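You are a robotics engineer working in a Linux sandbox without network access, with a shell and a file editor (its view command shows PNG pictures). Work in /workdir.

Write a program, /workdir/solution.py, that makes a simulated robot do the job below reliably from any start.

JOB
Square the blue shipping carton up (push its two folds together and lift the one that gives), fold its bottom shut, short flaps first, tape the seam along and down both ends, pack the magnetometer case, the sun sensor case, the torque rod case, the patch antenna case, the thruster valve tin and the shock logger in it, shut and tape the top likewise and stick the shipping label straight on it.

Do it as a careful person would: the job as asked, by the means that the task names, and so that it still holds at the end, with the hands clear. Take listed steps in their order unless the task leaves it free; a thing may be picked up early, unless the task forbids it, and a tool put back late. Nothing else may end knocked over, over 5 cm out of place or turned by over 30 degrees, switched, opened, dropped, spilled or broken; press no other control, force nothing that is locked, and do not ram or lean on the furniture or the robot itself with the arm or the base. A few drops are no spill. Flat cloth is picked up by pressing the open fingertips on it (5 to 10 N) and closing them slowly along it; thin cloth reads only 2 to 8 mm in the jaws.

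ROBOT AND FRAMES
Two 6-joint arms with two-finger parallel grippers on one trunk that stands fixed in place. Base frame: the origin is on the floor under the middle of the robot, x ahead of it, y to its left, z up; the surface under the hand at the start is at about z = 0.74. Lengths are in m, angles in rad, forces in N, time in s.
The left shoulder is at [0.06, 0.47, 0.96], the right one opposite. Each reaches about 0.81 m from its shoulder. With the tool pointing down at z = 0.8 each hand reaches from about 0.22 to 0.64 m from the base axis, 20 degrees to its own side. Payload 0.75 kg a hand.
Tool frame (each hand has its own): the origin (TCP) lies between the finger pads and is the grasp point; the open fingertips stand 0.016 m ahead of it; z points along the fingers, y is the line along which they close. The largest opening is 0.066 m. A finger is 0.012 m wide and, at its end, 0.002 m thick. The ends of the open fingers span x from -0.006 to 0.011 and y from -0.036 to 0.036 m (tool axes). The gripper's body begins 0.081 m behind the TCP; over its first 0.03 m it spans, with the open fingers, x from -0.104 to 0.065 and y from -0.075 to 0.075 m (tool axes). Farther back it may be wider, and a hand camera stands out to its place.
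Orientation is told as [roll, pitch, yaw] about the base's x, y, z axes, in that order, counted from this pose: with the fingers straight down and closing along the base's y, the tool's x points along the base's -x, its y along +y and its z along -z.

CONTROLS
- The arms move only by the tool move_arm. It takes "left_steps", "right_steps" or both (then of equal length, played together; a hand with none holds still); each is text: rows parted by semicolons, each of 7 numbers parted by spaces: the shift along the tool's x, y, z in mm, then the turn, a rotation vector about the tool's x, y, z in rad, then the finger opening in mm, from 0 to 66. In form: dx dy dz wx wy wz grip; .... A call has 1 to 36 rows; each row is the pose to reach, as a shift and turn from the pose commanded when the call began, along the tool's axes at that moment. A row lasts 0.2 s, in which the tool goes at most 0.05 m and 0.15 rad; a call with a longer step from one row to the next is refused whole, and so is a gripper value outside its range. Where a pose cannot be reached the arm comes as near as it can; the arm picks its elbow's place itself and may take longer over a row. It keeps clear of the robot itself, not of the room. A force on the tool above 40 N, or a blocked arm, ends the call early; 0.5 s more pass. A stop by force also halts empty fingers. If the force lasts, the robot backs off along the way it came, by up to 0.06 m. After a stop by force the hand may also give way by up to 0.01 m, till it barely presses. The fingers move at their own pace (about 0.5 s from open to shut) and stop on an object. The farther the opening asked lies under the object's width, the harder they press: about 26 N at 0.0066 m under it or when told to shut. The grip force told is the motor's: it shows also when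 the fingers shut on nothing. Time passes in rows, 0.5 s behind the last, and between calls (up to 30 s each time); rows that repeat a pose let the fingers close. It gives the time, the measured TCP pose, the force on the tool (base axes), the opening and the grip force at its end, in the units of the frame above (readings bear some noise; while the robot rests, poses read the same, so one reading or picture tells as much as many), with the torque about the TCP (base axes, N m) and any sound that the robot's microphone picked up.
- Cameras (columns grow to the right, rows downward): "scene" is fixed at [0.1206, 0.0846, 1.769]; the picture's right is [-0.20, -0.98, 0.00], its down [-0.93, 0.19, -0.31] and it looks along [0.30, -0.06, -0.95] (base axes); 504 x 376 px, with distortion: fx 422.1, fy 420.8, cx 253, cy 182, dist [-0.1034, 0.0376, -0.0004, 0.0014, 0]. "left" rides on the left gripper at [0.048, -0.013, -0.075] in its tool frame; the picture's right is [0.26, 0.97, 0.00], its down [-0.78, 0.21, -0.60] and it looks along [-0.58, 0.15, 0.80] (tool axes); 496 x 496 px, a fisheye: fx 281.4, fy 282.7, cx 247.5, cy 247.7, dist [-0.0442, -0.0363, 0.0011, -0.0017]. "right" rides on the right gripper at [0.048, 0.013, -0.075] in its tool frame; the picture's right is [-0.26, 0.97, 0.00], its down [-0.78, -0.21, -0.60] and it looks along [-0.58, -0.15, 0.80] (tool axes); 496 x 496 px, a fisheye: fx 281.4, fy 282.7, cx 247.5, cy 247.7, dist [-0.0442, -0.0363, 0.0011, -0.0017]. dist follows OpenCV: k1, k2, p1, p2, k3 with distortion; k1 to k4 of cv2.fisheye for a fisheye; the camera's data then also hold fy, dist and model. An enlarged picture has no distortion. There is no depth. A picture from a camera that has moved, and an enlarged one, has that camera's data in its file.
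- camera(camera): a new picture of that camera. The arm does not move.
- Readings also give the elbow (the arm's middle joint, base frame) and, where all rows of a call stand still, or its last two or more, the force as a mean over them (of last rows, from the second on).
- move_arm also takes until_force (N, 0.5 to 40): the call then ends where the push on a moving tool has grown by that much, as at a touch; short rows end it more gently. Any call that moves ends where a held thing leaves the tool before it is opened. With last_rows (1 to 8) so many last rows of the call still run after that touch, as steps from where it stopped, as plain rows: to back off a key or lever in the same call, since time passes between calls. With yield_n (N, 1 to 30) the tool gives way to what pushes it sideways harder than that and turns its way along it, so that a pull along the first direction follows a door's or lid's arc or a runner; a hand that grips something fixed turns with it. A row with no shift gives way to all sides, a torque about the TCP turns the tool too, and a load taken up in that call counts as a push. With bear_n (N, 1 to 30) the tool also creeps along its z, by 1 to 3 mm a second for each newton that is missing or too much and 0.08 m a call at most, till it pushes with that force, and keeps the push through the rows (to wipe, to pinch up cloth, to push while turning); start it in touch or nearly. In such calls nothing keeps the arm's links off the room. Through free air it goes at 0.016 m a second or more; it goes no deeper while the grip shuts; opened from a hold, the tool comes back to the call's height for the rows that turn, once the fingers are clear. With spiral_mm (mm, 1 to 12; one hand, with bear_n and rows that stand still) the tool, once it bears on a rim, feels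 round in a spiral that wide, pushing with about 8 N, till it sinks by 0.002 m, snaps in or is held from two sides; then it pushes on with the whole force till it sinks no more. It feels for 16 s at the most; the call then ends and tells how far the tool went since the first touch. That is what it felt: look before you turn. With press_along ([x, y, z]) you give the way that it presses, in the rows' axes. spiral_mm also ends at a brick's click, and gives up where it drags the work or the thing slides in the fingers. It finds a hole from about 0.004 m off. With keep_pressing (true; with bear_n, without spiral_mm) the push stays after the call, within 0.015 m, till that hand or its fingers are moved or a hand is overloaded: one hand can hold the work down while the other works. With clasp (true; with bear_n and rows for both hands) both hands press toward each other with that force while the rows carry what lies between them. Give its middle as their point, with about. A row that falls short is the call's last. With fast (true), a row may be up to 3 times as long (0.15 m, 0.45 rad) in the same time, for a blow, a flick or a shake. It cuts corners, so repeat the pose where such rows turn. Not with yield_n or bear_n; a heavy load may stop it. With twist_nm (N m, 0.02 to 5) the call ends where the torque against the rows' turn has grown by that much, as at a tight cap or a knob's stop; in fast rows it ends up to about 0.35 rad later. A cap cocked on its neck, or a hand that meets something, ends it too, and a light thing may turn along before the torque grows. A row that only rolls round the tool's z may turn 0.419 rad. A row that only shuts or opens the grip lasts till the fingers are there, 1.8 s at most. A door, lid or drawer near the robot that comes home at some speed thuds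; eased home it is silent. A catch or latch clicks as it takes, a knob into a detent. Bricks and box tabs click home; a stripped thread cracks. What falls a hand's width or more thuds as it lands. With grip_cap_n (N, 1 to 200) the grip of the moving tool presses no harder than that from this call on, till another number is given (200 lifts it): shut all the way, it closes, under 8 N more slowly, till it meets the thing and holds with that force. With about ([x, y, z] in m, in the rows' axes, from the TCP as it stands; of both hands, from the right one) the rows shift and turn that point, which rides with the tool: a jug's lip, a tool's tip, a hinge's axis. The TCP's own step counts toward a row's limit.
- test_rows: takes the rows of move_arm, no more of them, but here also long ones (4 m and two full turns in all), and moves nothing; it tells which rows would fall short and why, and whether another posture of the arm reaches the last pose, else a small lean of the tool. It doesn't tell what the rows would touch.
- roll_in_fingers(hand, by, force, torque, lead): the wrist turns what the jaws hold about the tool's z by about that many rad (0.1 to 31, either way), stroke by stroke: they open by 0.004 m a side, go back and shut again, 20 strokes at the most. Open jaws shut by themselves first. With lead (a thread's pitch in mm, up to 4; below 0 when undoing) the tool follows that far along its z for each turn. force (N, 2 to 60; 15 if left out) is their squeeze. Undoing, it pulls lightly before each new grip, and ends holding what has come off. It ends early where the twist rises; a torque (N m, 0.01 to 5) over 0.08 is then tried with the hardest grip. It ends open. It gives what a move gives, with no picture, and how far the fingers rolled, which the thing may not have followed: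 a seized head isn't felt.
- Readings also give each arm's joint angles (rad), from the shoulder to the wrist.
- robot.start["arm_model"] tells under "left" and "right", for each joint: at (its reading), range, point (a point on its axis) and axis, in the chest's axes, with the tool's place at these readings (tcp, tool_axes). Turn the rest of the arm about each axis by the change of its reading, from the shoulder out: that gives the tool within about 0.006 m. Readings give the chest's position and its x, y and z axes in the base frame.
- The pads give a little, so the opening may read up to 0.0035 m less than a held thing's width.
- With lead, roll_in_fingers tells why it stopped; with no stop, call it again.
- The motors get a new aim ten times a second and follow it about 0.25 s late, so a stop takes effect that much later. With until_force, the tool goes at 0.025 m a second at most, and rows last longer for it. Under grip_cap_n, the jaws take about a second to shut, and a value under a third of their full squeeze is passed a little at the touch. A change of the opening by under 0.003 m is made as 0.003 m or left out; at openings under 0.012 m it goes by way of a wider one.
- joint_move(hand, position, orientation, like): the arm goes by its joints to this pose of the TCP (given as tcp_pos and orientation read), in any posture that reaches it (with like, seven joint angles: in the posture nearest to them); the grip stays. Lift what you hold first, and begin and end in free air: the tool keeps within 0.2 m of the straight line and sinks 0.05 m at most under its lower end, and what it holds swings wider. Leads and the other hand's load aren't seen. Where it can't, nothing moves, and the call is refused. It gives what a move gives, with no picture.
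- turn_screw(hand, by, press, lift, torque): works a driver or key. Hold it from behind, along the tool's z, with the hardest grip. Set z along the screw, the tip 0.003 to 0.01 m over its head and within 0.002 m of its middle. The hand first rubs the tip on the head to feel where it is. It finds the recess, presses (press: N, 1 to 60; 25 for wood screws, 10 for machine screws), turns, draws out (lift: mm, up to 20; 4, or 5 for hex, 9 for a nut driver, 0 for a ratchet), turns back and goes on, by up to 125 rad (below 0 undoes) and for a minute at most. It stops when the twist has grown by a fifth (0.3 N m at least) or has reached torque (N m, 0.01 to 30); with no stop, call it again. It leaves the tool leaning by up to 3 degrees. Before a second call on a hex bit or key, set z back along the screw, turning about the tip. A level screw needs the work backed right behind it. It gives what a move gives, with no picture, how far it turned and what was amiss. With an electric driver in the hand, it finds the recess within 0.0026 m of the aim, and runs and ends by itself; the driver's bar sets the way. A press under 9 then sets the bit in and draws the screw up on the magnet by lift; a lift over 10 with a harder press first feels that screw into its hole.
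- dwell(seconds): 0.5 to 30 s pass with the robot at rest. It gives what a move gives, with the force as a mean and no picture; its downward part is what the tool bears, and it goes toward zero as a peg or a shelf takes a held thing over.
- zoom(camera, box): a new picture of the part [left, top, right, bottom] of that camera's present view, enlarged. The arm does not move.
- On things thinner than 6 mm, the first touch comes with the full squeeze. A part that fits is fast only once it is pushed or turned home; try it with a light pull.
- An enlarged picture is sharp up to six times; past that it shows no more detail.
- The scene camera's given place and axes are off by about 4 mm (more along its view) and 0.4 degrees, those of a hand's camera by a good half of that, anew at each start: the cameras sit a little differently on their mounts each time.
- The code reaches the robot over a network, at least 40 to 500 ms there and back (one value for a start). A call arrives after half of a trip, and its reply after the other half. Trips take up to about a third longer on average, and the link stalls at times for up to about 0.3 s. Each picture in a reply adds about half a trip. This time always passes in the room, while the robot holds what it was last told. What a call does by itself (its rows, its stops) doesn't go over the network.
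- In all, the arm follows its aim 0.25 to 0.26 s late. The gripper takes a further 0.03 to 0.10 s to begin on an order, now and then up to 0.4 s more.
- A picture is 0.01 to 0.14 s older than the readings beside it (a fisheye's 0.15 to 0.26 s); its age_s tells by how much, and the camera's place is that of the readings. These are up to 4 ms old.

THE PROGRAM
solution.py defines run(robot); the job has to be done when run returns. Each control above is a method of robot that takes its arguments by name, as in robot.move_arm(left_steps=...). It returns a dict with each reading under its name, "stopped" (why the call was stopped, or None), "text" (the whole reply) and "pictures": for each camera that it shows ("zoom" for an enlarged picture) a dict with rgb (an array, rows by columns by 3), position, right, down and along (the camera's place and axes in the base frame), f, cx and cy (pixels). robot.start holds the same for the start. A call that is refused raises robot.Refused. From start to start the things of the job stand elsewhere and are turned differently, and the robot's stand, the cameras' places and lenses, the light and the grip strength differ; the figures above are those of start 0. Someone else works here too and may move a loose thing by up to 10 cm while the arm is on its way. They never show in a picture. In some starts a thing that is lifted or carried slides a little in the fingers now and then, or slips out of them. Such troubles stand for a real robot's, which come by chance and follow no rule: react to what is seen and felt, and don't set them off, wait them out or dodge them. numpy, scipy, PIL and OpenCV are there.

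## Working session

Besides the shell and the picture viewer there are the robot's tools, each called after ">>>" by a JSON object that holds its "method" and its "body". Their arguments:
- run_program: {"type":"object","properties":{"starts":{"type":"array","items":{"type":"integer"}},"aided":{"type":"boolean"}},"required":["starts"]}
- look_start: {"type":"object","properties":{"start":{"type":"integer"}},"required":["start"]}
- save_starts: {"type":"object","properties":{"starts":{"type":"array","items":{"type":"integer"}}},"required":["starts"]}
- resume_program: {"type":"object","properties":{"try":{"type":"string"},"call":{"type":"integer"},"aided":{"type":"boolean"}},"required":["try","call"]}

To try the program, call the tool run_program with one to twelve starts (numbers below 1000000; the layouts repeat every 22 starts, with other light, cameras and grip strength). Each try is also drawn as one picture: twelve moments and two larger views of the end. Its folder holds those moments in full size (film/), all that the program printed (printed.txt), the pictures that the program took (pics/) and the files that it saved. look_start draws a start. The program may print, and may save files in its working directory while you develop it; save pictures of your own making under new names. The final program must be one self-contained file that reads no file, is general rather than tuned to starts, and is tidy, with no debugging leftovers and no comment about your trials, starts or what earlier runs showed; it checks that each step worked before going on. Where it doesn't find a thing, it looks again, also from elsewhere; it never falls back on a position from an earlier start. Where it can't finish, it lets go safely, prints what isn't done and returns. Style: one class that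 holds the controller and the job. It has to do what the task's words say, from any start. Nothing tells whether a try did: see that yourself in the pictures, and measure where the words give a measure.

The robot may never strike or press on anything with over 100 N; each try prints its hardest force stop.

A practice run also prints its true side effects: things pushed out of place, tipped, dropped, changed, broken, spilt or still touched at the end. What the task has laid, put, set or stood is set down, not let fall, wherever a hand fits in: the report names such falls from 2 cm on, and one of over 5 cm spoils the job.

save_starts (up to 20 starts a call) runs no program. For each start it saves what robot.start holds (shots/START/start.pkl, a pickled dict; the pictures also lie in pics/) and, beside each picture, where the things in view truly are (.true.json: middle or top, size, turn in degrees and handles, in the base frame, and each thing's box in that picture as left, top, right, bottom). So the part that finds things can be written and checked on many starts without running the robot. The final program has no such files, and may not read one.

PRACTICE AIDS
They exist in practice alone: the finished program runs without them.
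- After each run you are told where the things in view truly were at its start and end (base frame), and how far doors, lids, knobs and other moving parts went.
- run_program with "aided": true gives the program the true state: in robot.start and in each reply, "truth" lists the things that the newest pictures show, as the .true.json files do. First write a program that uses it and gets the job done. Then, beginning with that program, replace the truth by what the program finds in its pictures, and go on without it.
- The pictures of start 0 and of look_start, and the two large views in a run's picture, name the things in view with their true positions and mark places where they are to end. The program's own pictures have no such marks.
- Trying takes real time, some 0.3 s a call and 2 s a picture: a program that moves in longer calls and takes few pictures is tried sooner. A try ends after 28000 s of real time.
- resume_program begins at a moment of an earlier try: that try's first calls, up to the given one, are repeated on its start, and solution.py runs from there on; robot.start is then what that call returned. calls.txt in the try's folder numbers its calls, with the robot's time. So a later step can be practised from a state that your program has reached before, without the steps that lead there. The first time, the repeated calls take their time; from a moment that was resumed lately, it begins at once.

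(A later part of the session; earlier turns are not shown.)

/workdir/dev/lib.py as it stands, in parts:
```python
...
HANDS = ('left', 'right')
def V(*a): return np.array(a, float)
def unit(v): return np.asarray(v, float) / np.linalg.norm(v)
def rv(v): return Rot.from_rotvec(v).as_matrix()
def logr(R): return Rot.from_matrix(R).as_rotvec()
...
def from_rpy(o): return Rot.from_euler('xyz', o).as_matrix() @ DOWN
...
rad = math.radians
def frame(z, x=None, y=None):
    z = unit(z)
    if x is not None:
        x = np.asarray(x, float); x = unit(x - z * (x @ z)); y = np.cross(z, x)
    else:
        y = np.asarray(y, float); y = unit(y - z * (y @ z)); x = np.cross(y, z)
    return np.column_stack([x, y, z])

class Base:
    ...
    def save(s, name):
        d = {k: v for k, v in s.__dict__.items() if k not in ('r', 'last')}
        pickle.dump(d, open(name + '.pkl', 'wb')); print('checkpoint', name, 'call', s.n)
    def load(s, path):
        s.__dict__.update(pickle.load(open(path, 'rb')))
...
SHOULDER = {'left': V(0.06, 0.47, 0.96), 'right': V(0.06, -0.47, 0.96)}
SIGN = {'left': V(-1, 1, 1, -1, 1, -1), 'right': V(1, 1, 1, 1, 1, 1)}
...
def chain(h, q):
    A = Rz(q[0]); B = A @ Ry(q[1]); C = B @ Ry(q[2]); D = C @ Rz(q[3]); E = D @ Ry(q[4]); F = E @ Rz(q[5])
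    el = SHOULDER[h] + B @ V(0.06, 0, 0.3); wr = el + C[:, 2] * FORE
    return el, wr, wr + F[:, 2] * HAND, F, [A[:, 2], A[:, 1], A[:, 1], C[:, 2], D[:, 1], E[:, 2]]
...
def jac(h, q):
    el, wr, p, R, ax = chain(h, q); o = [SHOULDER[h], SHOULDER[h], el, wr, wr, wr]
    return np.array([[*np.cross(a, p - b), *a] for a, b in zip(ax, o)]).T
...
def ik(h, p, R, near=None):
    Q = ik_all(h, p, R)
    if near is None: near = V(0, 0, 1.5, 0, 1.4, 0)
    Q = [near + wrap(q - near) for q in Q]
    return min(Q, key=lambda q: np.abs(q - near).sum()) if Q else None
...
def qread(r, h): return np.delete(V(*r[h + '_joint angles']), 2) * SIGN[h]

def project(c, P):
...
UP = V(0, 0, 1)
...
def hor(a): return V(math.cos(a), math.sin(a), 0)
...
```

View /tmp/a.png

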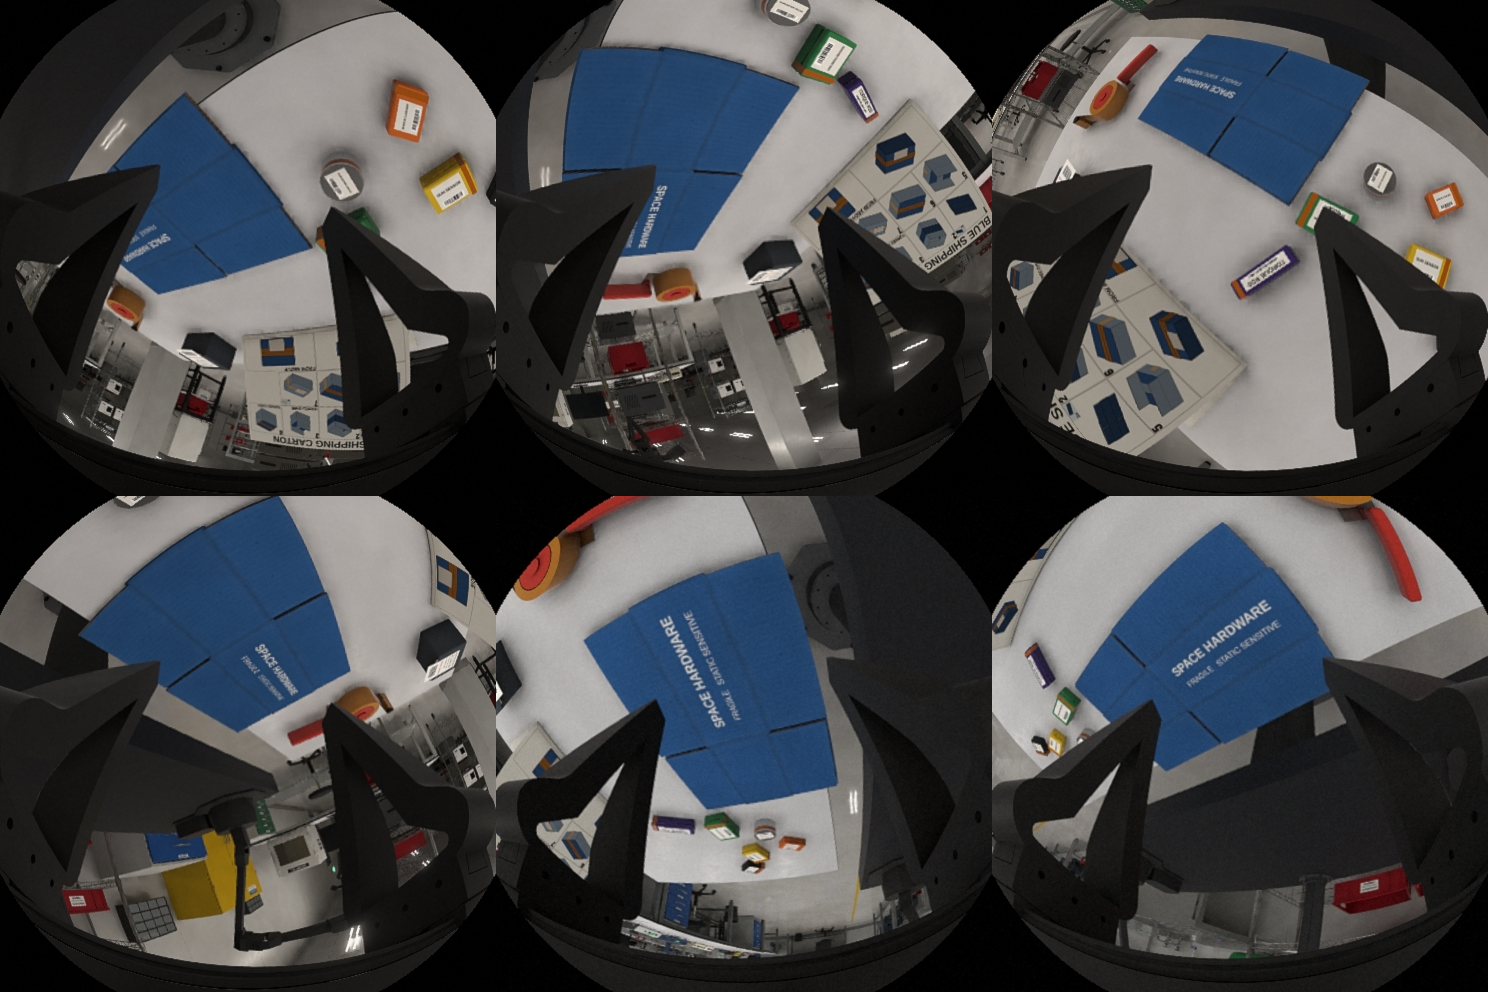

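```bash
cd /workdir/dev; cat > vis.py <<'E'
CARD, LONG, WIDE, FLAP = 0.0035, 0.24, 0.17, 0.0855
DIM = dict(hl=0.0505, hs=0.047, fl=0.0855, fs=0.0855, sl=0.002, ss=0.004, card=0.0035)
def plates(p, R, shear, up, down, D=DIM):
    """The carton's twelve panels as (middle, half edge, half edge, outward normal)."""
    side = WIDE * V(math.cos(shear), math.sin(shear), 0); out = []
    corner = np.array([V(-LONG, 0, 0) - side, V(LONG, 0, 0) - side, V(LONG, 0, 0) + side, V(-LONG, 0, 0) + side]) / 2
    for i in range(4):
        a, b = corner[i], corner[(i + 1) % 4]; e = unit(b - a); n = V(e[1], -e[0], 0); m = (a + b) / 2 + n * D['card'] / 2
        h, f, slot = (D['hs'], D['fs'], D['ss']) if i % 2 else (D['hl'], D['fl'], D['sl'])
        out.append([m, (b - a) / 2, UP * h, n])
        for z, t in ((UP, up[i]), (-UP, down[i])):
            d = z * math.cos(t) - n * math.sin(t)
            out.append([m + z * h + d * f / 2, (b - a) / 2 - e * slot, d * f / 2, n * math.cos(t) + z * math.sin(t)])
    out = np.array(out) @ R.T; out[:, 0] += p
    return out
def ring(n):
    t = (np.arange(n) + 0.5) / n * 2 - 1; o = np.ones(n)
    return np.concatenate([np.c_[t, -o], np.c_[o, t], np.c_[-t, o], np.c_[-o, -t]])
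def outline(P, eye, uv):
    face = P[:, 0] + P[:, 3] * (np.sign(((eye - P[:, 0]) * P[:, 3]).sum(1)) * CARD / 2)[:, None]
    return face[:, None] + uv[None, :, :1] * P[:, None, 1] + uv[None, :, 1:] * P[:, None, 2]
def sample(img, uv):
    uv = uv.astype(np.float32); sh = uv.shape[:-1]; uv = uv.reshape(-1, sh[-1], 2)
    r = cv2.remap(img, uv[..., 0], uv[..., 1], cv2.INTER_LINEAR, borderMode=cv2.BORDER_REPLICATE)
    return r.reshape(sh + img.shape[2:])
def hand_mount(h):
    g = 1 if h == 'right' else -1
    return V(0.048, 0.013 * g, -0.075), frame([-0.575, -0.154 * g, 0.803], x=[-0.26 * g, 0.966, 0])
def posed(pic, p, R): return dict(pic, position=p, right=R[:, 0], down=R[:, 1], along=R[:, 2])
def cam_axes(pic): return np.column_stack([pic['right'], pic['down'], pic['along']])
def own_mask(pic, h, gap):
    """Pixels of a hand camera's picture that its own gripper hides, or that lie outside its lens."""
    c = posed(pic, *hand_mount(h)); H, W = pic['rgb'].shape[:2]; m = np.zeros((H, W), np.uint8); t = np.linspace(0, 1, 12)[:, None]
    for s in (-1, 1):
        y = gap / 2
        P = np.array([[-0.009, s * (y - 0.002), 0.019], [0.013, s * (y - 0.002), 0.019], [0.013, s * (y + 0.006), 0.019], [-0.009, s * (y + 0.006), 0.019],
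                      [-0.045, s * (y - 0.002), -0.06], [0.032, s * (y - 0.002), -0.06], [0.032, s * (y + 0.035), -0.05], [-0.045, s * (y + 0.035), -0.05]])
        for a in range(8):
            for b in range(a):
                for k in range(b):
                    L = np.concatenate([P[a] + t * (P[b] - P[a]), P[b] + t * (P[k] - P[b]), P[k] + t * (P[a] - P[k])])
                    cv2.fillPoly(m, [np.round(project(c, L)).astype(np.int32)], 1)
    if pic.get('model') == 'fisheye':
        v, u = np.mgrid[:H, :W]; m[(np.hypot(u - pic['cx'], v - pic['cy']) > 262) | (v > 425)] = 1
    return m
def blueness(rgb):
    f = cv2.GaussianBlur(rgb.astype(np.float32), (0, 0), 0.6); return f[..., 2] - f[..., 0], f.sum(2)
def rim_points(c, P, uv):
    """Indices and outward normals of the sampled panel edges that lie on the silhouette."""
    X = outline(P, c['position'], uv); n = len(uv) // 4; H, W = c['rgb'].shape[:2]
    U = project(c, X.reshape(-1, 3)).reshape(len(P), -1, 2); m = np.zeros((H * 2, W * 2), np.uint8)
    F = project(c, outline(P, c['position'], LOOP).reshape(-1, 3)).reshape(len(P), -1, 2)
    for f in F: cv2.fillPoly(m, [np.round(np.clip(f, -3000, 3000) * 2 + 0.5).astype(np.int32)], 255)
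    T = np.gradient(U.reshape(len(P), 4, n, 2), axis=2).reshape(U.shape); N = T[..., ::-1] * V(1, -1); N /= np.linalg.norm(N, axis=2, keepdims=True) + 1e-9
    N *= np.sign((N * (U - U.mean(1, keepdims=True))).sum(2).sum(1))[:, None, None]
    U, N = U.reshape(-1, 2), N.reshape(-1, 2)
    S = sample(m, (U[:, None] + N[:, None] * V(-4, -2, 1.2, 2.5, 5)[:, None]) * 2 + 0.5)
    ok = (S[:, :2].min(1) > 127) & (S[:, 2:].max(1) < 127) & (U > 4).all(1) & (U < V(W - 5, H - 5)).all(1) & (unit_rows(X.reshape(-1, 3) - c['position']) @ c['along'] > 0.45)
    return np.flatnonzero(ok), U[ok], N[ok]
def unit_rows(A): return A / np.linalg.norm(A, axis=-1, keepdims=True)
_t = np.linspace(-1, 1, 9)[:-1]; _o = np.ones(8)
LOOP = np.concatenate([np.c_[_t, -_o], np.c_[_o, _t], np.c_[-_t, _o], np.c_[-_o, -_t]])
def find_edges(blue, total, hidden, U, N, reach):
    """For each point, how far along its normal the blue ends; nan where that can't be seen."""
    t = np.arange(-reach - 4, reach + 5, dtype=float); at = U[:, None] + N[:, None] * t[:, None]
    B, S, Hd = sample(blue, at), sample(total, at), sample(hidden, at) > 0
    Q = np.clip(B / (S + 20) / 0.2, 0, 1); k = np.arange(4, len(t) - 4)
    ins = sum(Q[:, k - j] for j in (1, 2, 3)) / 3; out = sum(Q[:, k + j] for j in (1, 2, 3)) / 3
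    bad = sum(Hd[:, k + j] for j in (-3, 0, 2, 4)) > 0
    score = np.where(bad, 0, ins - out); j = np.argmax(score - 0.25 * np.abs(t[k]) / reach, axis=1); r = np.arange(len(U)); c = k[j]
    seg = B[r[:, None], c[:, None] + np.arange(-4, 5)]; hi, lo = seg[:, :2].mean(1), seg[:, -2:].mean(1)
    d = t[c] - 2.5 + np.clip((seg[:, 2:7] - lo[:, None]) / np.maximum(hi - lo, 1)[:, None], 0, 1).sum(1)
    return np.where(score[r, j] > 0.45, d, np.nan)
E
cat > cal1.py <<'E'
import sys
exec(open('/workdir/dev/lib.py').read()); exec(open('/workdir/dev/vis.py').read())
from scipy.optimize import least_squares
UV=ring(12)
def flat(t,D=DIM):
    ex=hor(rad(t['yaw'])); R=np.column_stack([ex,UP,np.cross(ex,UP)]); sh=rad(2)
    p=V(*t['centre'][:2],0.7435)+R@V(math.cos(sh),math.sin(sh),0)*WIDE/2
    return plates(p,R,sh,[0]*4,[0]*4,D)
def fit(d,P,draw=False):
    pic=d['pic']; h=d['cam']; B,S=blueness(pic['rgb']); hid=own_mask(pic,h,0.066)*255 if h!='scene' else np.zeros(B.shape,np.uint8)
    x=np.zeros(6); p0,R0=pic['position'],cam_axes(pic); cam=lambda x:posed(pic,p0+x[:3],rv(x[3:])@R0)
    for reach in (40,25,12,6,4,3):
        i,U,N=rim_points(cam(x),P,UV); e=find_edges(B,S,hid,U,N,reach); ok=np.isfinite(e); i,N=i[ok],N[ok]; T=U[ok]+N*e[ok,None]
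        X=outline(P,cam(x)['position'],UV).reshape(-1,3)[i]
        f=lambda x:np.r_[((project(cam(x),X)-T)*N).sum(1),x[:3]/0.02*reach/8,x[3:]/0.1*reach/8]
        r=least_squares(f,x,loss='cauchy',f_scale=reach/6,x_scale=0.01); x=r.x
    res=f(x)[:-6]
    if draw:
        im=pic['rgb'].copy(); im[hid>0]=im[hid>0]//2+V(60,0,0).astype(np.uint8)
        for u,q in zip(project(cam(x),X),res): cv2.circle(im,tuple(np.round(u).astype(int).tolist()),1,(0,255,0) if abs(q)<0.7 else (255,255,0),-1)
        return im
    J=r.jac; cov=np.linalg.inv(J.T@J)*0.3**2
    return dict(x=x,res=res,cov=cov,i=i,T=T,N=N)
if __name__=='__main__':
    d,t=pickle.load(open('/workdir/runs/036_start5/cal.pkl','rb')); P=flat(t)
    ims=[fit(d[i],P,True) for i in (2,6,12,20,28,40)]
    Image.fromarray(np.vstack([np.hstack(ims[:3]),np.hstack(ims[3:])])).save('/tmp/a.png')
    for k in d[:30]:
        o=fit(k,P); print(k['cam'],len(o['res']),f"{np.median(abs(o['res'])):.2f}",np.round(o['x'][:3]*1000,1),np.round(np.degrees(o['x'][3:]),1),np.round(np.sqrt(np.diag(o['cov']))[:3]*1000,1))
E
time python3 cal1.py
```

```text
scene 141 0.22 [ 3.3 -2.2  1.8] [0.4 0.7 0.1] [7.  4.6 3.8]
scene 139 0.32 [-3.4  0.6 -1.8] [0.2 0.2 0. ] [3.2 2.5 2.1]
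left 76 0.09 [ 4.9 10.3 -0.8] [ 1.9 -1.3 -2.9] [1.2 0.6 0.7]
left 76 0.10 [ 5.8 10.4 -0.8] [ 1.6 -0.9 -3.2] [1.2 0.5 0.7]
left 75 0.08 [ 3.1  8.7 -2.8] [ 1.7 -1.6 -3. ] [1.2 0.6 0.7]
left 96 0.13 [-0.6  5.5 -8. ] [ 1.8 -2.6 -3. ] [0.5 0.7 1. ]
left 92 0.12 [3.9 4.8 2. ] [ 1.6 -1.9 -2.8] [1.2 0.3 0.8]
left 88 0.30 [46.2  2.7  7.5] [ 1.6  4.6 -2.7] [6.4 1.6 0.8]
left 121 0.22 [ 2.4  0.7 -0.2] [ 2.1 -1.8 -1.6] [2.2 1.4 1.5]
left 119 0.22 [4.2 1.9 1.2] [ 1.7 -1.5 -1.6] [2.  1.4 1.4]
left 117 0.27 [ 0.5 -2.   0.7] [ 2.2 -2.5 -1. ] [2.3 1.4 1.5]
left 129 0.17 [-1.2 -1.1 -2.7] [ 2.1 -2.2 -1.1] [0.8 1.1 0.2]
left 139 0.12 [ 1.5 -5.1 -6.7] [ 2.4 -1.1 -1. ] [0.8 0.4 0.9]
left 141 0.16 [ 9.3 -5.1  2.2] [ 1.6 -0.8 -0.7] [1.2 1.1 0.6]
left 83 0.17 [-0.5 -4.5  3. ] [ 1.8 -2.1 -1.4] [1.2 1.9 0.5]
left 84 0.20 [ 0.2 -2.4  3.4] [ 1.8 -2.5 -2.1] [1.2 1.9 0.5]
left 81 0.16 [-0.4 -6.3  2. ] [ 1.6 -1.9 -2.1] [1.3 1.8 0.4]
left 95 0.23 [-0.  -9.   3.2] [ 1.9 -2.4 -2.8] [1.5 0.6 0.6]
left 103 0.13 [ 3.9 -3.9  0.8] [ 2.2 -1.4 -2.8] [1.  0.6 1.3]
left 95 0.16 [ 3.9  3.9 -4.5] [ 1.2 -2.2 -2.6] [1.4 0.2 0.6]
left 119 0.19 [ 2.3  0.9 -2.8] [ 1.8 -0.7 -2.8] [0.7 0.2 0.5]
left 114 0.13 [ 6.   1.7 -2.9] [ 2.  -1.2 -3.4] [0.8 0.2 0.8]
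left 114 0.16 [ 2.  -0.3 -4.9] [ 1.1 -0.9 -2.8] [0.7 0.2 0.6]
left 101 0.11 [ 4.9  0.6 -2.7] [ 1.5 -1.1 -3.7] [1.8 0.2 2.6]
left 115 0.13 [ 2.4 -1.  -5.9] [ 1.6 -0.8 -2.6] [0.7 0.3 0.7]
left 120 0.17 [-1.3  7.4 -8.5] [ 2.1 -1.3 -2.4] [1.  0.3 1.6]
right 135 0.29 [-4.7  6.8  2.5] [ 0.6 -4.8  0.6] [0.5 0.4 0.5]
right 130 0.28 [-5.  10.7  3.6] [ 0.1 -5.2  1.2] [0.5 0.4 0.5]
right 132 0.28 [-6.4  3.9 -0.5] [ 1.1 -4.5  1.5] [0.5 0.4 0.5]
right 111 0.21 [-11.7   7.6   4.7] [ 0.8 -4.9  1.3] [0.9 0.4 0.3]
real	0m3.423s
user	0m3.143s
sys	0m0.197s
```

View /tmp/a.png

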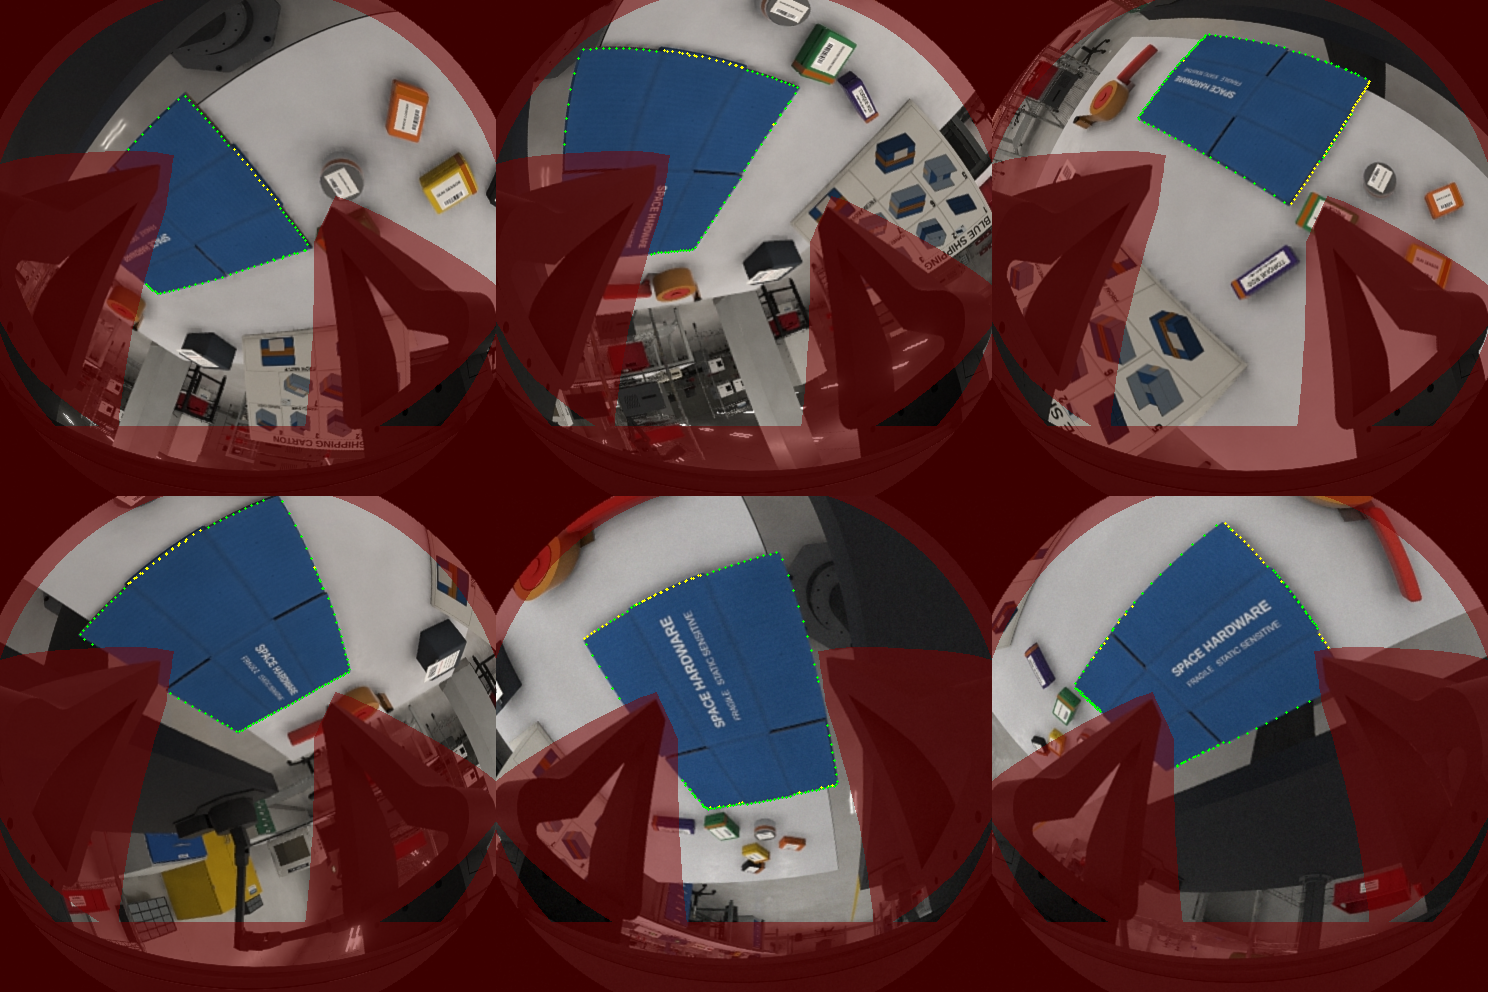

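```bash
cd /workdir/dev; cat > cal2.py <<'E'
exec(open('/workdir/dev/cal1.py').read().split("if __name__")[0])
ALL={s:pickle.load(open(f'/workdir/runs/036_start{s}/cal.pkl','rb')) for s in (2,5,9)}
# residual by panel edge, in mm along the panel
from collections import defaultdict
def stats(D):
    A=defaultdict(list)
    for s,(d,t) in ALL.items():
        P=flat(t,D)
        for k in d[2::2]:
            o=fit(k,P); c=posed(k['pic'],k['pic']['position']+o['x'][:3],rv(o['x'][3:])@cam_axes(k['pic']))
            X=outline(P,c['position'],UV).reshape(-1,3)[o['i']]
            for i,x,n,r in zip(o['i'],X,o['N'],o['res']):
                pl,sd=i//48,(i%48)//12; dirn=unit([-P[pl,2],P[pl,1],P[pl,2],-P[pl,1]][sd]); g=((project(c,x+dirn*0.001)-project(c,x))[0]@n)
                if g>0.4: A[pl,sd].append(-r/g)
    for k in sorted(A):
        if len(A[k])>40: print(k,len(A[k]),f'{np.median(A[k]):.2f} {np.std(np.clip(A[k],-5,5)):.2f}',end=' | ')
    print()
stats(DIM)
E
python3 cal2.py
```

```text
(np.int64(0), np.int64(3)) 311 1.28 1.79 | (np.int64(1), np.int64(2)) 432 -0.15 0.75 | (np.int64(1), np.int64(3)) 377 -0.12 0.94 | (np.int64(2), np.int64(2)) 438 -0.13 0.62 | (np.int64(2), np.int64(3)) 379 -0.24 0.73 | (np.int64(3), np.int64(1)) 310 0.67 0.77 | (np.int64(4), np.int64(1)) 72 0.04 0.55 | (np.int64(5), np.int64(1)) 50 -0.00 0.84 | (np.int64(6), np.int64(3)) 362 0.39 0.55 | (np.int64(7), np.int64(2)) 472 0.07 0.46 | (np.int64(7), np.int64(3)) 306 -0.51 0.56 | (np.int64(8), np.int64(2)) 577 0.09 0.22 | (np.int64(8), np.int64(3)) 320 -1.05 0.61 | (np.int64(9), np.int64(1)) 310 -0.13 1.50 | (np.int64(10), np.int64(1)) 133 0.11 0.38 | (np.int64(10), np.int64(2)) 330 0.11 0.50 | (np.int64(11), np.int64(1)) 154 0.06 0.30 | (np.int64(11), np.int64(2)) 428 -0.01 0.42 | 
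```

```bash
cd /workdir/dev; sed -i 's/out.append(\[m, (b - a) \/ 2, UP \* h, n\])/out.append([m, (b - a) \/ 2 + e * 0.001, UP * h, n])/; s/sl=0.002,/sl=0.0024,/' vis.py; cat > cal3.py <<'E'
exec(open('/workdir/dev/cal1.py').read().split("if __name__")[0])
out={}
for s in (2,5,9):
    d,t=pickle.load(open(f'/workdir/runs/036_start{s}/cal.pkl','rb')); P=flat(t); L=[]
    for k in d:
        o=fit(k,P); o.update(cam=k['cam'],pic={a:b for a,b in k['pic'].items() if a!='rgb'},r=k.get('r'),cmd=k.get('cmd')); L.append(o)
    out[s]=L
pickle.dump(out,open('/tmp/fits.pkl','wb'))
for s in (2,):
  for o in out[s][2:]:
    h=o['cam']; r=o['r']; p=V(*r[h+'_tcp_pos']); c=o['pic']['position']; x=o['x']; dp=c+x[:3]+rv(x[3:])@(p-c)-p; R=from_rpy(r[h+'_orientation'])
    print(h[0],np.round(qread(r,h),1),'dp',np.round(dp*1000).astype(int),'w',np.round(np.degrees(x[3:]),1),'sd',round(np.sqrt(np.diag(o['cov'])[:3].sum())*1000,1),'e',np.round((p-o['cmd'][0])*1000).astype(int),np.round(np.degrees(logr(R@o['cmd'][1].T)),1))
for s in out:
  for h in HANDS:
    A=[];
    for o in out[s]:
        if o['cam']!=h or np.sqrt(np.diag(o['cov'])[:3].sum())>0.003: continue
        r=o['r']; p=V(*r[h+'_tcp_pos']); c=o['pic']['position']; x=o['x']; A.append([*((c+x[:3]+rv(x[3:])@(p-c)-p)*1000),*np.degrees(x[3:])])
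    print(s,h,len(A),np.round(np.mean(A,0),1),np.round(np.std(A,0),1))
E
python3 cal3.py
```

```text
l [-0.6 -0.3  2.2 -0.4  1.   0.4] dp [-3  4 -6] w [-3.9  0.1  3.1] sd 6.1 e [1 2 0] [ 0.4 -0.2 -0. ]
l [-0.6 -0.2  2.2 -0.4  1.   0.4] dp [0 4 7] w [-3.3  1.9  3.2] sd 5.6 e [ 0  1 -5] [ 0.6  1.4 -0.2]
l [-0.6 -0.3  2.3 -0.4  0.9  0.4] dp [-2  3  0] w [-3.6  0.9  3.1] sd 5.5 e [-4  3 -5] [0.6 0.2 0. ]
l [-0.7  0.   1.9 -0.4  1.3  1.2] dp [-1  6  2] w [-4.1  1.3  3.4] sd 2.0 e [-1  4 -5] [0.8 0.4 0.6]
l [-0.8  0.2  1.7 -0.1  0.8  1.5] dp [-2  2  5] w [-3.4  2.6  3.3] sd 4.0 e [-3  4 -8] [0.9 1.5 0.2]
l [-0.9  0.4  1.3 -0.   1.4  1.8] dp [3 1 6] w [-3.2  2.9  2.9] sd 1.6 e [ 0  3 -7] [0.4 0.6 0.2]
l [-0.8  0.6  1.1  0.1  1.4  2.6] dp [2 1 4] w [-3.8  2.8  2.4] sd 1.1 e [-3  0 -7] [0.7 0.8 0.4]
l [-0.8  0.6  1.1  0.1  1.4  2.6] dp [3 2 5] w [-3.6  2.3  2. ] sd 1.1 e [ 0  2 -7] [ 0.9  0.4 -0.2]
l [-0.8  0.6  1.1  0.1  1.4  2.6] dp [1 0 4] w [-3.9  2.8  2.4] sd 1.1 e [ -2   1 -23] [1.6 2.  0.2]
l [-0.5  0.1  1.9 -0.7  0.9  2.1] dp [6 2 9] w [-3.5  1.7  2.9] sd 1.4 e [  0   0 -15] [ 1.4  1.2 -1.1]
l [-0.6 -0.1  2.3 -1.   0.3  2.3] dp [9 9 9] w [-3.5  2.6  3.7] sd 4.4 e [  0   0 -11] [ 1.1  1.5 -0.3]
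l [-1.1 -0.2  2.2  0.5  0.7 -0.1] dp [-2 11  1] w [-3.2  3.1  3.2] sd 1.9 e [ -1   3 -15] [2.  1.3 0. ]
l [-1.3  0.1  1.7  0.2  1.2 -0.2] dp [-4  6  6] w [-2.3  3.4  3. ] sd 1.1 e [ 0  4 -6] [ 0.8 -0.1 -0.3]
l [-1.3  0.2  1.7  0.2  1.2 -0.2] dp [-4  5  8] w [-2.1  3.7  2.8] sd 1.1 e [ 0  0 -5] [ 1.   0.8 -0.1]
l [-1.3  0.2  1.7  0.2  1.2 -0.2] dp [-5  4  5] w [-2.2  3.2  3.1] sd 1.0 e [ -3   3 -19] [ 2.3  0.3 -0.3]
l [-1.1  0.2  1.2  0.1  1.6 -1. ] dp [-7  0  7] w [-2.1  3.3  1.6] sd 2.1 e [-2  1 -6] [ 0.8  0.3 -0.3]
l [-0.9  0.4  1.2 -0.2  1.7  0.2] dp [-3 -1 12] w [-1.8  2.5  2.2] sd 4.3 e [-1  1 -6] [1.1 0.2 0.1]
l [-1.2  0.6  0.5 -0.   2.   0.6] dp [2 5 9] w [-2.   3.5  1. ] sd 2.1 e [ 0  0 -7] [1.  0.6 0.4]
l [-1.   0.7  0.6 -0.2  1.7 -1.6] dp [ 0  5 13] w [-2.8  3.9  0.8] sd 3.1 e [-1  0 -4] [ 0.6  0.1 -0.4]
l [-1.   0.7  0.6 -0.2  1.7 -1.6] dp [ 1  8 14] w [-3.4  4.2  0.8] sd 2.7 e [ 0  1 -8] [ 0.6  0.5 -0. ]
l [-1.   0.7  0.6 -0.2  1.7 -1.6] dp [ 0  8 13] w [-3.2  4.   1. ] sd 3.0 e [ 1  1 -8] [0.6 0.4 0. ]
l [-0.2  0.8  0.6 -0.9  1.9 -0.7] dp [ 2 12  9] w [-3.4  1.2  0.9] sd 1.3 e [ 1  0 -8] [0.9 1.2 0.3]
l [-0.2  0.4  1.3 -0.9  1.4 -2.2] dp [ 8  7 14] w [-4.1  1.   2. ] sd 1.1 e [  3   1 -20] [ 0.4  2.3 -0.1]
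l [-0.4 -0.6  2.3 -0.6  1.1 -0.8] dp [3 5 3] w [-5.   2.1  2.5] sd 3.0 e [ 2  0 -3] [0.4 1.4 0.3]
r [ 0.2  0.2  1.8  1.   1.6 -0.1] dp [-2 -7  5] w [-0.2  2.   0.6] sd 1.1 e [-3 -3 -5] [-0.8  0.6  0.4]
r [ 0.2  0.2  1.8  1.   1.6 -0.1] dp [-1 -5  6] w [-0.2  1.9  0.6] sd 1.0 e [  2   1 -14] [-1.   2.2  0.4]
r [ 0.2  0.2  1.8  1.   1.6 -0.1] dp [-2 -6  5] w [0.1 2.  0.4] sd 1.1 e [-2 -3 -6] [-0.2  0.2 -0.5]
r [ 0.2  0.3  1.8  0.9  1.4 -0.7] dp [-3 -6  5] w [0.2 2.3 0.3] sd 0.9 e [ 0 -1  0] [-0.1  0.4 -0.4]
r [ 0.5  0.3  1.5  0.8  1.3 -0.2] dp [-3 -9  1] w [-0.2  2.   0.2] sd 1.1 e [-2 -3 -7] [-0.3  1.   0.2]
r [0.6 0.2 1.5 0.3 1.3 0.4] dp [-9 -6  2] w [-0.4  0.4 -0.7] sd 1.6 e [  0   0 -22] [-1.6  2.8 -0.2]
r [ 0.7  0.2  1.5  0.4  1.4 -0.7] dp [ -1 -12   0] w [-0.9  1.5 -0.5] sd 1.3 e [  5   1 -17] [-1.7  1.5 -0.6]
r [ 0.7  0.2  1.5  0.4  1.4 -0.7] dp [ -2 -11   1] w [-1.2  1.1 -0.4] sd 1.5 e [  3   1 -16] [-2.1  1.6  0.1]
r [ 0.7  0.1  1.5  0.4  1.4 -0.7] dp [ -4 -12   0] w [-0.7  1.5 -0.3] sd 1.4 e [-1 -3 -6] [-0.1  0.4  0. ]
r [ 0.9  0.1  1.3 -0.   1.7 -0.9] dp [ -3 -10   1] w [-1.   0.5 -1.5] sd 2.2 e [ 0  0 -8] [-0.7  1.  -0.5]
r [ 1.2  0.5  1.   0.   1.7 -0.6] dp [  1 -12   5] w [-1.6  0.  -1.1] sd 1.8 e [ 2 -2 -7] [-0.9  0.1  0.2]
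r [ 0.6  0.5  1.2  0.1  1.6 -2. ] dp [  4 -10   1] w [-1.   1.5 -1.3] sd 2.5 e [-1  0 -4] [-0.8  0.3 -0.2]
r [ 0.6  0.3  1.3 -0.   1.6 -1.9] dp [  4 -11  -1] w [-0.4  1.5 -1.5] sd 4.7 e [  4   2 -16] [-0.8  1.8  0.1]
r [ 0.6  0.3  1.3 -0.1  1.6 -1.9] dp [  1 -11   2] w [-0.7  0.8 -1.6] sd 5.0 e [  4   2 -16] [-1.2  1.3  0. ]
r [ 0.6  0.3  1.3 -0.   1.7 -1.9] dp [  3 -12  -2] w [-0.4  1.9 -1.5] sd 4.5 e [ -1  -1 -15] [-1.4  2.5  0. ]
r [ 0.7  0.4  1.2  0.1  1.6 -2.5] dp [-1 -6  7] w [-2.1 -0.4 -1.2] sd 1.8 e [-1 -4 -5] [-1.1  0.6 -0.3]
r [ 0.7  0.3  1.3  0.4  1.1 -2.5] dp [ 4 -8  0] w [-1.7  1.7 -0.6] sd 2.0 e [  4   0 -23] [-2.3  1.8  0.1]
r [ 0.5  0.1  1.4  0.5  1.2 -2.5] dp [ 4 -4  1] w [-1.8  1.8 -0.2] sd 2.0 e [  5   3 -18] [-1.6  1.4  0.3]
r [ 0.5 -0.4  2.3  0.5  1.  -1.9] dp [ 0 -9  1] w [-0.6  2.1 -0. ] sd 0.8 e [ 1  1 -5] [-0.9  1.1  0.3]
r [ 0.5 -0.4  2.3  0.5  1.  -1.9] dp [ 1 -8  1] w [-0.9  2.1 -0.1] sd 0.8 e [ 2  1 -6] [-0.8  0.7 -0.1]
r [ 0.4 -0.5  2.3  0.5  1.  -1.9] dp [-1 -9  0] w [-0.5  2.4 -0.1] sd 0.8 e [ -3  -2 -10] [-0.8  1.9  0.5]
r [ 0.3 -0.3  1.9  0.6  1.7 -1.4] dp [  0 -10   2] w [-0.9  2.  -0. ] sd 1.7 e [-2 -1 -5] [-0.7  0.   0.1]
r [ 0.7  0.1  1.7  0.2  1.  -0.3] dp [-6 -7  1] w [-0.9  1.4 -0.9] sd 2.6 e [-3 -4 -7] [-0.9  1.3 -0. ]
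r [ 0.9 -0.5  2.4 -0.2  0.9  0.6] dp [ 0 -9  1] w [-0.3  1.1 -1.1] sd 2.2 e [ 1  0 -6] [-1.2  1.1 -0.1]
2 left 17 [ 0.4  4.8  7.  -3.3  2.7  2.2] [3.8 3.4 3.8 0.8 1.  0.8]
2 right 21 [-1.2 -8.3  2.1 -0.8  1.5 -0.4] [3.1 2.3 2.  0.6 0.7 0.6]
5 left 22 [ 2.3  1.8 -2.1  1.9 -1.6 -2.2] [2.4 4.3 4.4 0.3 0.6 0.8]
5 right 16 [-3.   4.1  1.1 -0.4 -4.2  0.5] [3.2 4.2 5.8 1.8 0.6 0.8]
9 left 19 [-1.1  0.1 -3.7 -1.7  2.   4.5] [1.7 2.3 1.3 1.1 0.9 0.5]
9 right 23 [ 1.7  2.7 -0.4  1.3 -0.8  0.7] [3.5 2.4 1.4 0.5 0.5 0.3]
```

```bash
cd /workdir/dev; cat > cal4.py <<'E'
exec(open('/workdir/dev/cal1.py').read().split("if __name__")[0])
out=pickle.load(open('/tmp/fits.pkl','rb'))
def grav(h,q):
    el,wr,p,R,ax=chain(h,q); o=[SHOULDER[h]]*2+[el,wr,wr,wr]
    M=[((SHOULDER[h]+el)/2,1.2,2),((el+wr)/2,0.9,3),(wr,0.5,4),(wr+R[:,2]*0.08-R[:,0]*0.01,0.9,6)]
    return V(*[sum(np.cross(c-o[j],-UP*9.81*m)@ax[j] for c,m,n in M if j<n) for j in range(6)])
def cols(o,parts):
    h=o['cam']; r=o['r']; q=qread(r,h); p=V(*r[h+'_tcp_pos']); R=from_rpy(r[h+'_orientation']); c=o['pic']['position']
    def mv(J,pt): return np.vstack([J[:3]+np.cross(J[3:].T,c-pt).T,J[3:]])
    J=mv(jac(h,q),p); C=[];S=[]
    if 'q' in parts: C+=[J];S+=[0.05]*6
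    if 'm' in parts: C+=[np.block([[R,0*R],[0*R,R]])];S+=[0.0015]*3+[0.003]*3
    if 'M' in parts: C+=[mv(np.block([[R,0*R],[0*R,R]]),p)];S+=[0.01]*3+[0.05]*3
    if 'b' in parts: C+=[mv(np.eye(6),SHOULDER[h])];S+=[0.02]*3+[0.03]*3
    if 'c' in parts: C+=[mv(np.eye(6),V(0.4,0,0.74))[:,[0,1,5]]];S+=[0.0005,0.0005,0.005]
    if 'g' in parts: C+=[J*grav(h,q)];S+=[0.005]*3+[0.02]*3
    if 's' in parts: C+=[J*(q-V(0,0.2,1.5,0,1.3,0)*1-V(0.7*SIGN[h][0],0,0,0,0,0))];S+=[0.02]*6
    if 'e' in parts:
        qc=ik(h,*o['cmd'],q); C+=[J*(qc-q)]; S+=[1]*6
    if 'w' in parts: C+=[np.vstack([np.cross(np.eye(3),c-p).T,np.eye(3)])];S+=[0.05]*3
    return np.hstack(C),V(*S),p-c
for parts in ('qmc','qmcg','qmcb','qmcM','qmcs','qmce','qmcw','qmcbMgse'):
  print(parts)
  for s in out:
    for h in HANDS:
        O=[o for o in out[s] if o['cam']==h and np.sqrt(np.diag(o['cov'])[:3].sum())<0.0035]; A=[];b=[]
        for o in O:
            J,S,_=cols(o,parts); W=np.linalg.inv(np.linalg.cholesky(o['cov']*2+np.diag([1e-6]*3+[0.003**2]*3))); A.append(W@J); b.append(W@o['x'])
        x=np.linalg.lstsq(np.vstack(A+[np.diag(1/S)]),np.concatenate(b+[0*S]),rcond=None)[0]
        E=[]
        for o in O:
            J,S,d=cols(o,parts); e=o['x']-J@x; E.append([*((e[:3]+np.cross(e[3:],d))*1000),*np.degrees(e[3:])])
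        print(' ',s,h[0],np.round(np.sqrt(np.mean(np.square(E),0)),1),'|',np.round(np.degrees(x[:6]),1),np.round(x[15:],3) if len(parts)==4 else '')
E
python3 cal4.py
```

```text
qmc
  2 l [2.2 3.2 4.  0.5 0.4 0.3] | [ 1.4 -0.5  0.2 -4.1 -0.3 -1. ] 
  2 r [2.3 1.3 1.3 0.3 0.4 0.1] | [-0.4 -0.  -0.2 -0.4  1.6  1.5] 
  5 l [1.9 2.4 2.1 0.4 0.5 0.3] | [-0.7  0.4 -0.1  2.5  0.2  1. ] 
  5 r [2.6 2.3 2.1 0.5 0.5 0.5] | [ 1.8 -0.7  0.5 -3.1 -3.2  0.4] 
  9 l [1.1 2.2 2.4 0.4 0.3 0.3] | [ 0.3 -0.7  0.9 -1.1 -1.2 -4.1] 
  9 r [2.1 2.1 1.2 0.3 0.3 0.2] | [ 0.1 -0.4  0.3  0.4 -1.2 -0.7] 
qmcg
  2 l [2.  3.2 4.  0.5 0.4 0.3] | [ 1.5 -1.   1.4 -4.2 -0.2 -0.9] [ 0.     0.001 -0.004  0.013 -0.013  0.037]
  2 r [2.3 1.3 1.3 0.3 0.4 0.1] | [-0.4  0.1 -0.4 -0.4  1.6  1.5] [-0.    -0.     0.001 -0.002  0.001  0.001]
  5 l [2.  2.4 2.  0.4 0.5 0.3] | [-0.7  0.4  0.9  2.5  0.1  1. ] [ 0.    -0.    -0.003  0.002  0.018 -0.025]
  5 r [2.6 2.  1.8 0.4 0.5 0.4] | [ 1.6 -1.9 -0.1 -2.7 -3.1  0.1] [-0.     0.002  0.003  0.037 -0.007 -0.048]
  9 l [1.1 2.3 2.4 0.4 0.3 0.3] | [ 0.3 -1.2  1.5 -1.2 -1.1 -4.1] [-0.     0.001 -0.002  0.009 -0.011 -0.01 ]
  9 r [2.1 2.1 1.  0.3 0.3 0.2] | [ 0.  -0.9  1.3  0.5 -1.2 -0.7] [ 0.     0.001 -0.003  0.01   0.    -0.004]
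qmcb
  2 l [2.1 2.7 3.  0.4 0.4 0.2] | [ 0.9 -0.2 -0.7 -3.4  0.  -0.8] [-0.01   0.014  0.005 -0.     0.     0.   ]
  2 r [2.2 1.4 1.2 0.3 0.4 0.1] | [ 0.2  0.4 -0.2 -0.4  1.5  1.6] [ 0.004 -0.005 -0.     0.    -0.     0.   ]
  5 l [1.9 2.2 1.7 0.4 0.5 0.3] | [-0.7  0.2  0.1  2.5  0.4  1. ] [-0.003 -0.001 -0.004  0.    -0.    -0.   ]
  5 r [2.8 2.  1.8 0.5 0.4 0.4] | [ 0.6 -0.8 -1.1 -3.  -2.4  0.6] [-0.012  0.008  0.006 -0.    -0.    -0.   ]
  9 l [1.4 1.7 1.2 0.3 0.2 0.2] | [ 0.3  0.2 -0.  -0.7 -1.  -4.4] [-0.011 -0.003  0.003 -0.     0.     0.   ]
  9 r [2.  1.9 0.7 0.3 0.3 0.2] | [ 0.2 -0.2 -0.4  0.1 -1.  -0.7] [ 0.004  0.007  0.001 -0.    -0.     0.   ]
qmcM
  2 l [2.2 3.2 4.  0.5 0.4 0.3] | [ 1.4 -0.4  0.1 -4.1 -0.3 -0.3] [-0.003 -0.002 -0.013 -0.001  0.002 -0.009]
  2 r [2.3 1.3 1.2 0.3 0.4 0.1] | [-0.4  0.  -0.2 -0.4  1.6  0.8] [-0.007 -0.002  0.011 -0.    -0.     0.008]
  5 l [2.  2.2 2.  0.4 0.5 0.3] | [-0.7  0.4 -0.1  2.5  0.2  0.4] [ 0.    -0.007  0.011  0.    -0.    -0.004]
  5 r [2.6 2.2 2.1 0.5 0.5 0.5] | [ 1.8 -0.6  0.5 -3.1 -3.2  0.2] [ 0.003 -0.003  0.004 -0.002 -0.002 -0.016]
  9 l [1.1 2.3 2.3 0.4 0.3 0.3] | [ 0.3 -0.8  0.9 -1.1 -1.2 -2.1] [-0.002 -0.004 -0.036 -0.002  0.002  0.005]
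  9 r [2.1 2.1 1.2 0.3 0.3 0.2] | [ 0.1 -0.4  0.2  0.4 -1.2 -0.4] [-0.    -0.004 -0.005 -0.001 -0.001  0.003]
qmcs
  2 l [2.  3.2 3.7 0.5 0.4 0.3] | [ 1.5 -0.8  0.1 -4.1  0.  -1.1] [ 0.005  0.019  0.012 -0.006  0.008  0.001]
  2 r [2.2 1.3 1.2 0.3 0.4 0.1] | [-0.4 -0.1 -0.2 -0.4  1.6  1.5] [ 0.003 -0.001 -0.002  0.001 -0.005 -0.001]
  5 l [1.7 2.2 2.  0.4 0.5 0.3] | [-0.6  0.5 -0.2  2.4  0.2  1.1] [-0.004  0.004  0.004 -0.002 -0.002  0.001]
  5 r [2.4 2.  1.8 0.4 0.5 0.4] | [ 1.7 -1.   1.2 -2.7 -3.4  0. ] [-0.009 -0.    -0.018 -0.021 -0.017 -0.001]
  9 l [1.2 1.9 2.4 0.4 0.2 0.3] | [ 0.4 -1.1  0.9 -1.1 -0.9 -4.2] [ 0.006  0.021  0.011 -0.002  0.001 -0.002]
  9 r [2.2 2.1 1.  0.3 0.3 0.2] | [ 0.  -0.5  0.3  0.5 -1.1 -0.7] [ 0.003  0.011  0.003 -0.006 -0.002 -0.   ]
qmce
  2 l [2.1 3.1 3.9 0.5 0.4 0.2] | [ 1.5 -0.6  0.1 -4.2 -0.2 -1. ] [-0.355 -0.076 -0.08  -0.46  -0.384 -0.503]
  2 r [2.2 1.3 1.3 0.3 0.5 0.1] | [-0.4 -0.1 -0.1 -0.3  1.6  1.5] [-0.152 -0.057 -0.153 -0.303 -0.154 -0.207]
  5 l [1.9 2.4 2.1 0.4 0.4 0.3] | [-0.6  0.1  0.   2.4  0.2  1.1] [-0.524 -0.043 -0.236 -0.629 -0.579 -0.475]
  5 r [2.  1.2 1.5 0.3 0.4 0.3] | [ 1.6 -1.2  0.8 -2.9 -3.6  0. ] [-1.157 -0.244 -0.481 -1.398 -0.72  -1.157]
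  9 l [1.  2.3 2.4 0.4 0.2 0.3] | [ 0.3 -0.9  0.9 -1.2 -1.2 -4.1] [-0.246 -0.079 -0.134 -0.53  -0.249 -0.561]
  9 r [2.1 2.1 1.1 0.3 0.3 0.2] | [ 0.1 -0.5  0.3  0.5 -1.3 -0.7] [-0.052 -0.008 -0.093 -0.421 -0.133 -0.254]
qmcw
  2 l [2.  3.  3.6 0.4 0.4 0.2] | [ 1.3 -0.3 -0.  -3.3 -0.  -0.7] [-0.015  0.009  0.003]
  2 r [2.2 1.3 1.3 0.3 0.4 0.1] | [-0.5  0.  -0.1 -0.2  1.6  1.7] [ 0.    -0.006  0.005]
  5 l [1.9 2.2 1.9 0.4 0.5 0.3] | [-0.8  0.6 -0.1  2.8  0.4  1.3] [-0.008  0.001  0.008]
  5 r [2.4 2.2 2.1 0.4 0.6 0.4] | [ 1.7 -0.4  0.6 -2.6 -3.1  1.2] [-0.    -0.019  0.013]
  9 l [1.2 1.8 1.5 0.3 0.2 0.2] | [ 0.  -0.2  0.8 -0.6 -1.1 -4.2] [-0.016 -0.004  0.008]
  9 r [2.2 2.  0.9 0.3 0.3 0.2] | [ 0.1 -0.2  0.2  0.1 -1.2 -0.8] [0.008 0.001 0.001]
qmcbMgse
  2 l [1.8 2.5 2.9 0.4 0.3 0.1] | [ 0.9 -0.7  0.2 -3.4  0.1 -0.4] 
  2 r [2.1 1.4 1.3 0.2 0.4 0.1] | [ 0.3  0.8 -0.  -0.3  1.4  0.8] 
  5 l [2.  1.8 1.5 0.3 0.4 0.2] | [-0.5 -1.   0.7  2.6  0.4  0.5] 
  5 r [1.8 0.9 1.2 0.3 0.4 0.3] | [ 0.7 -0.5 -0.8 -2.9 -3.9  0.1] 
  9 l [1.  1.6 1.4 0.2 0.1 0.2] | [ 0.4 -0.8  0.1 -0.7 -0.9 -2.2] 
  9 r [2.1 1.9 0.8 0.3 0.3 0.2] | [ 0.2 -0.3 -0.3  0.1 -0.8 -0.3] 
```

```bash
cd /workdir/dev; cat > cal5.py <<'E'
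exec(open('/workdir/dev/cal4.py').read().split("def cols")[0])
D=[]
for s in out:
  for h in HANDS:
    O=[o for o in out[s] if o['cam']==h]; prev=None
    for k,o in enumerate(O):
        q=qread(o['r'],h); qc=ik(h,*o['cmd'],q); p,R=o['cmd']
        if prev is not None:
            if np.abs(prev-qc).max()<1e-6:
                d=1 if np.abs(qp2-qc).max()>1e-6 else -1
                prev=ik(h,p+d*V(.02,.02,.02),R@rv(d*V(.1,.1,.1)),q); qp2=qc; kind=1
            else: qp2=prev; kind=0
            if prev is not None: D.append((s,h,kind,q,qc-q,qc-prev,grav(h,q)))
        prev=qc
for j in range(6):
  print('joint',j)
  for s in out:
    for h in HANDS:
        L=[(d[4][j],np.sign(d[5][j]),d[6][j],d[2]) for d in D if d[0]==s and d[1]==h and abs(d[5][j])>0.09]
        L=np.array(L); A=np.c_[L[:,1],np.ones(len(L))]; x=np.linalg.lstsq(A,L[:,0],rcond=None)[0]
        B=np.c_[L[:,1],L[:,2],L[:,1]*abs(L[:,2])]; y=np.linalg.lstsq(B,L[:,0],rcond=None)[0]
        print(f'  {s}{h[0]} n{len(L)} c={x[0]*1000:.1f} o={x[1]*1000:.1f} rms {np.std(L[:,0]-A@x)*1000:.1f} | {np.round(y*1000,1)} rms {np.std(L[:,0]-B@y)*1000:.1f}',end=';' if h=='left' else '\n')
E
python3 cal5.py
```

```text
Traceback (most recent call last):
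  File "/workdir/dev/cal5.py", line 10, in <module>
    d=1 if np.abs(qp2-qc).max()>1e-6 else -1
                  ^^^
NameError: name 'qp2' is not defined
```

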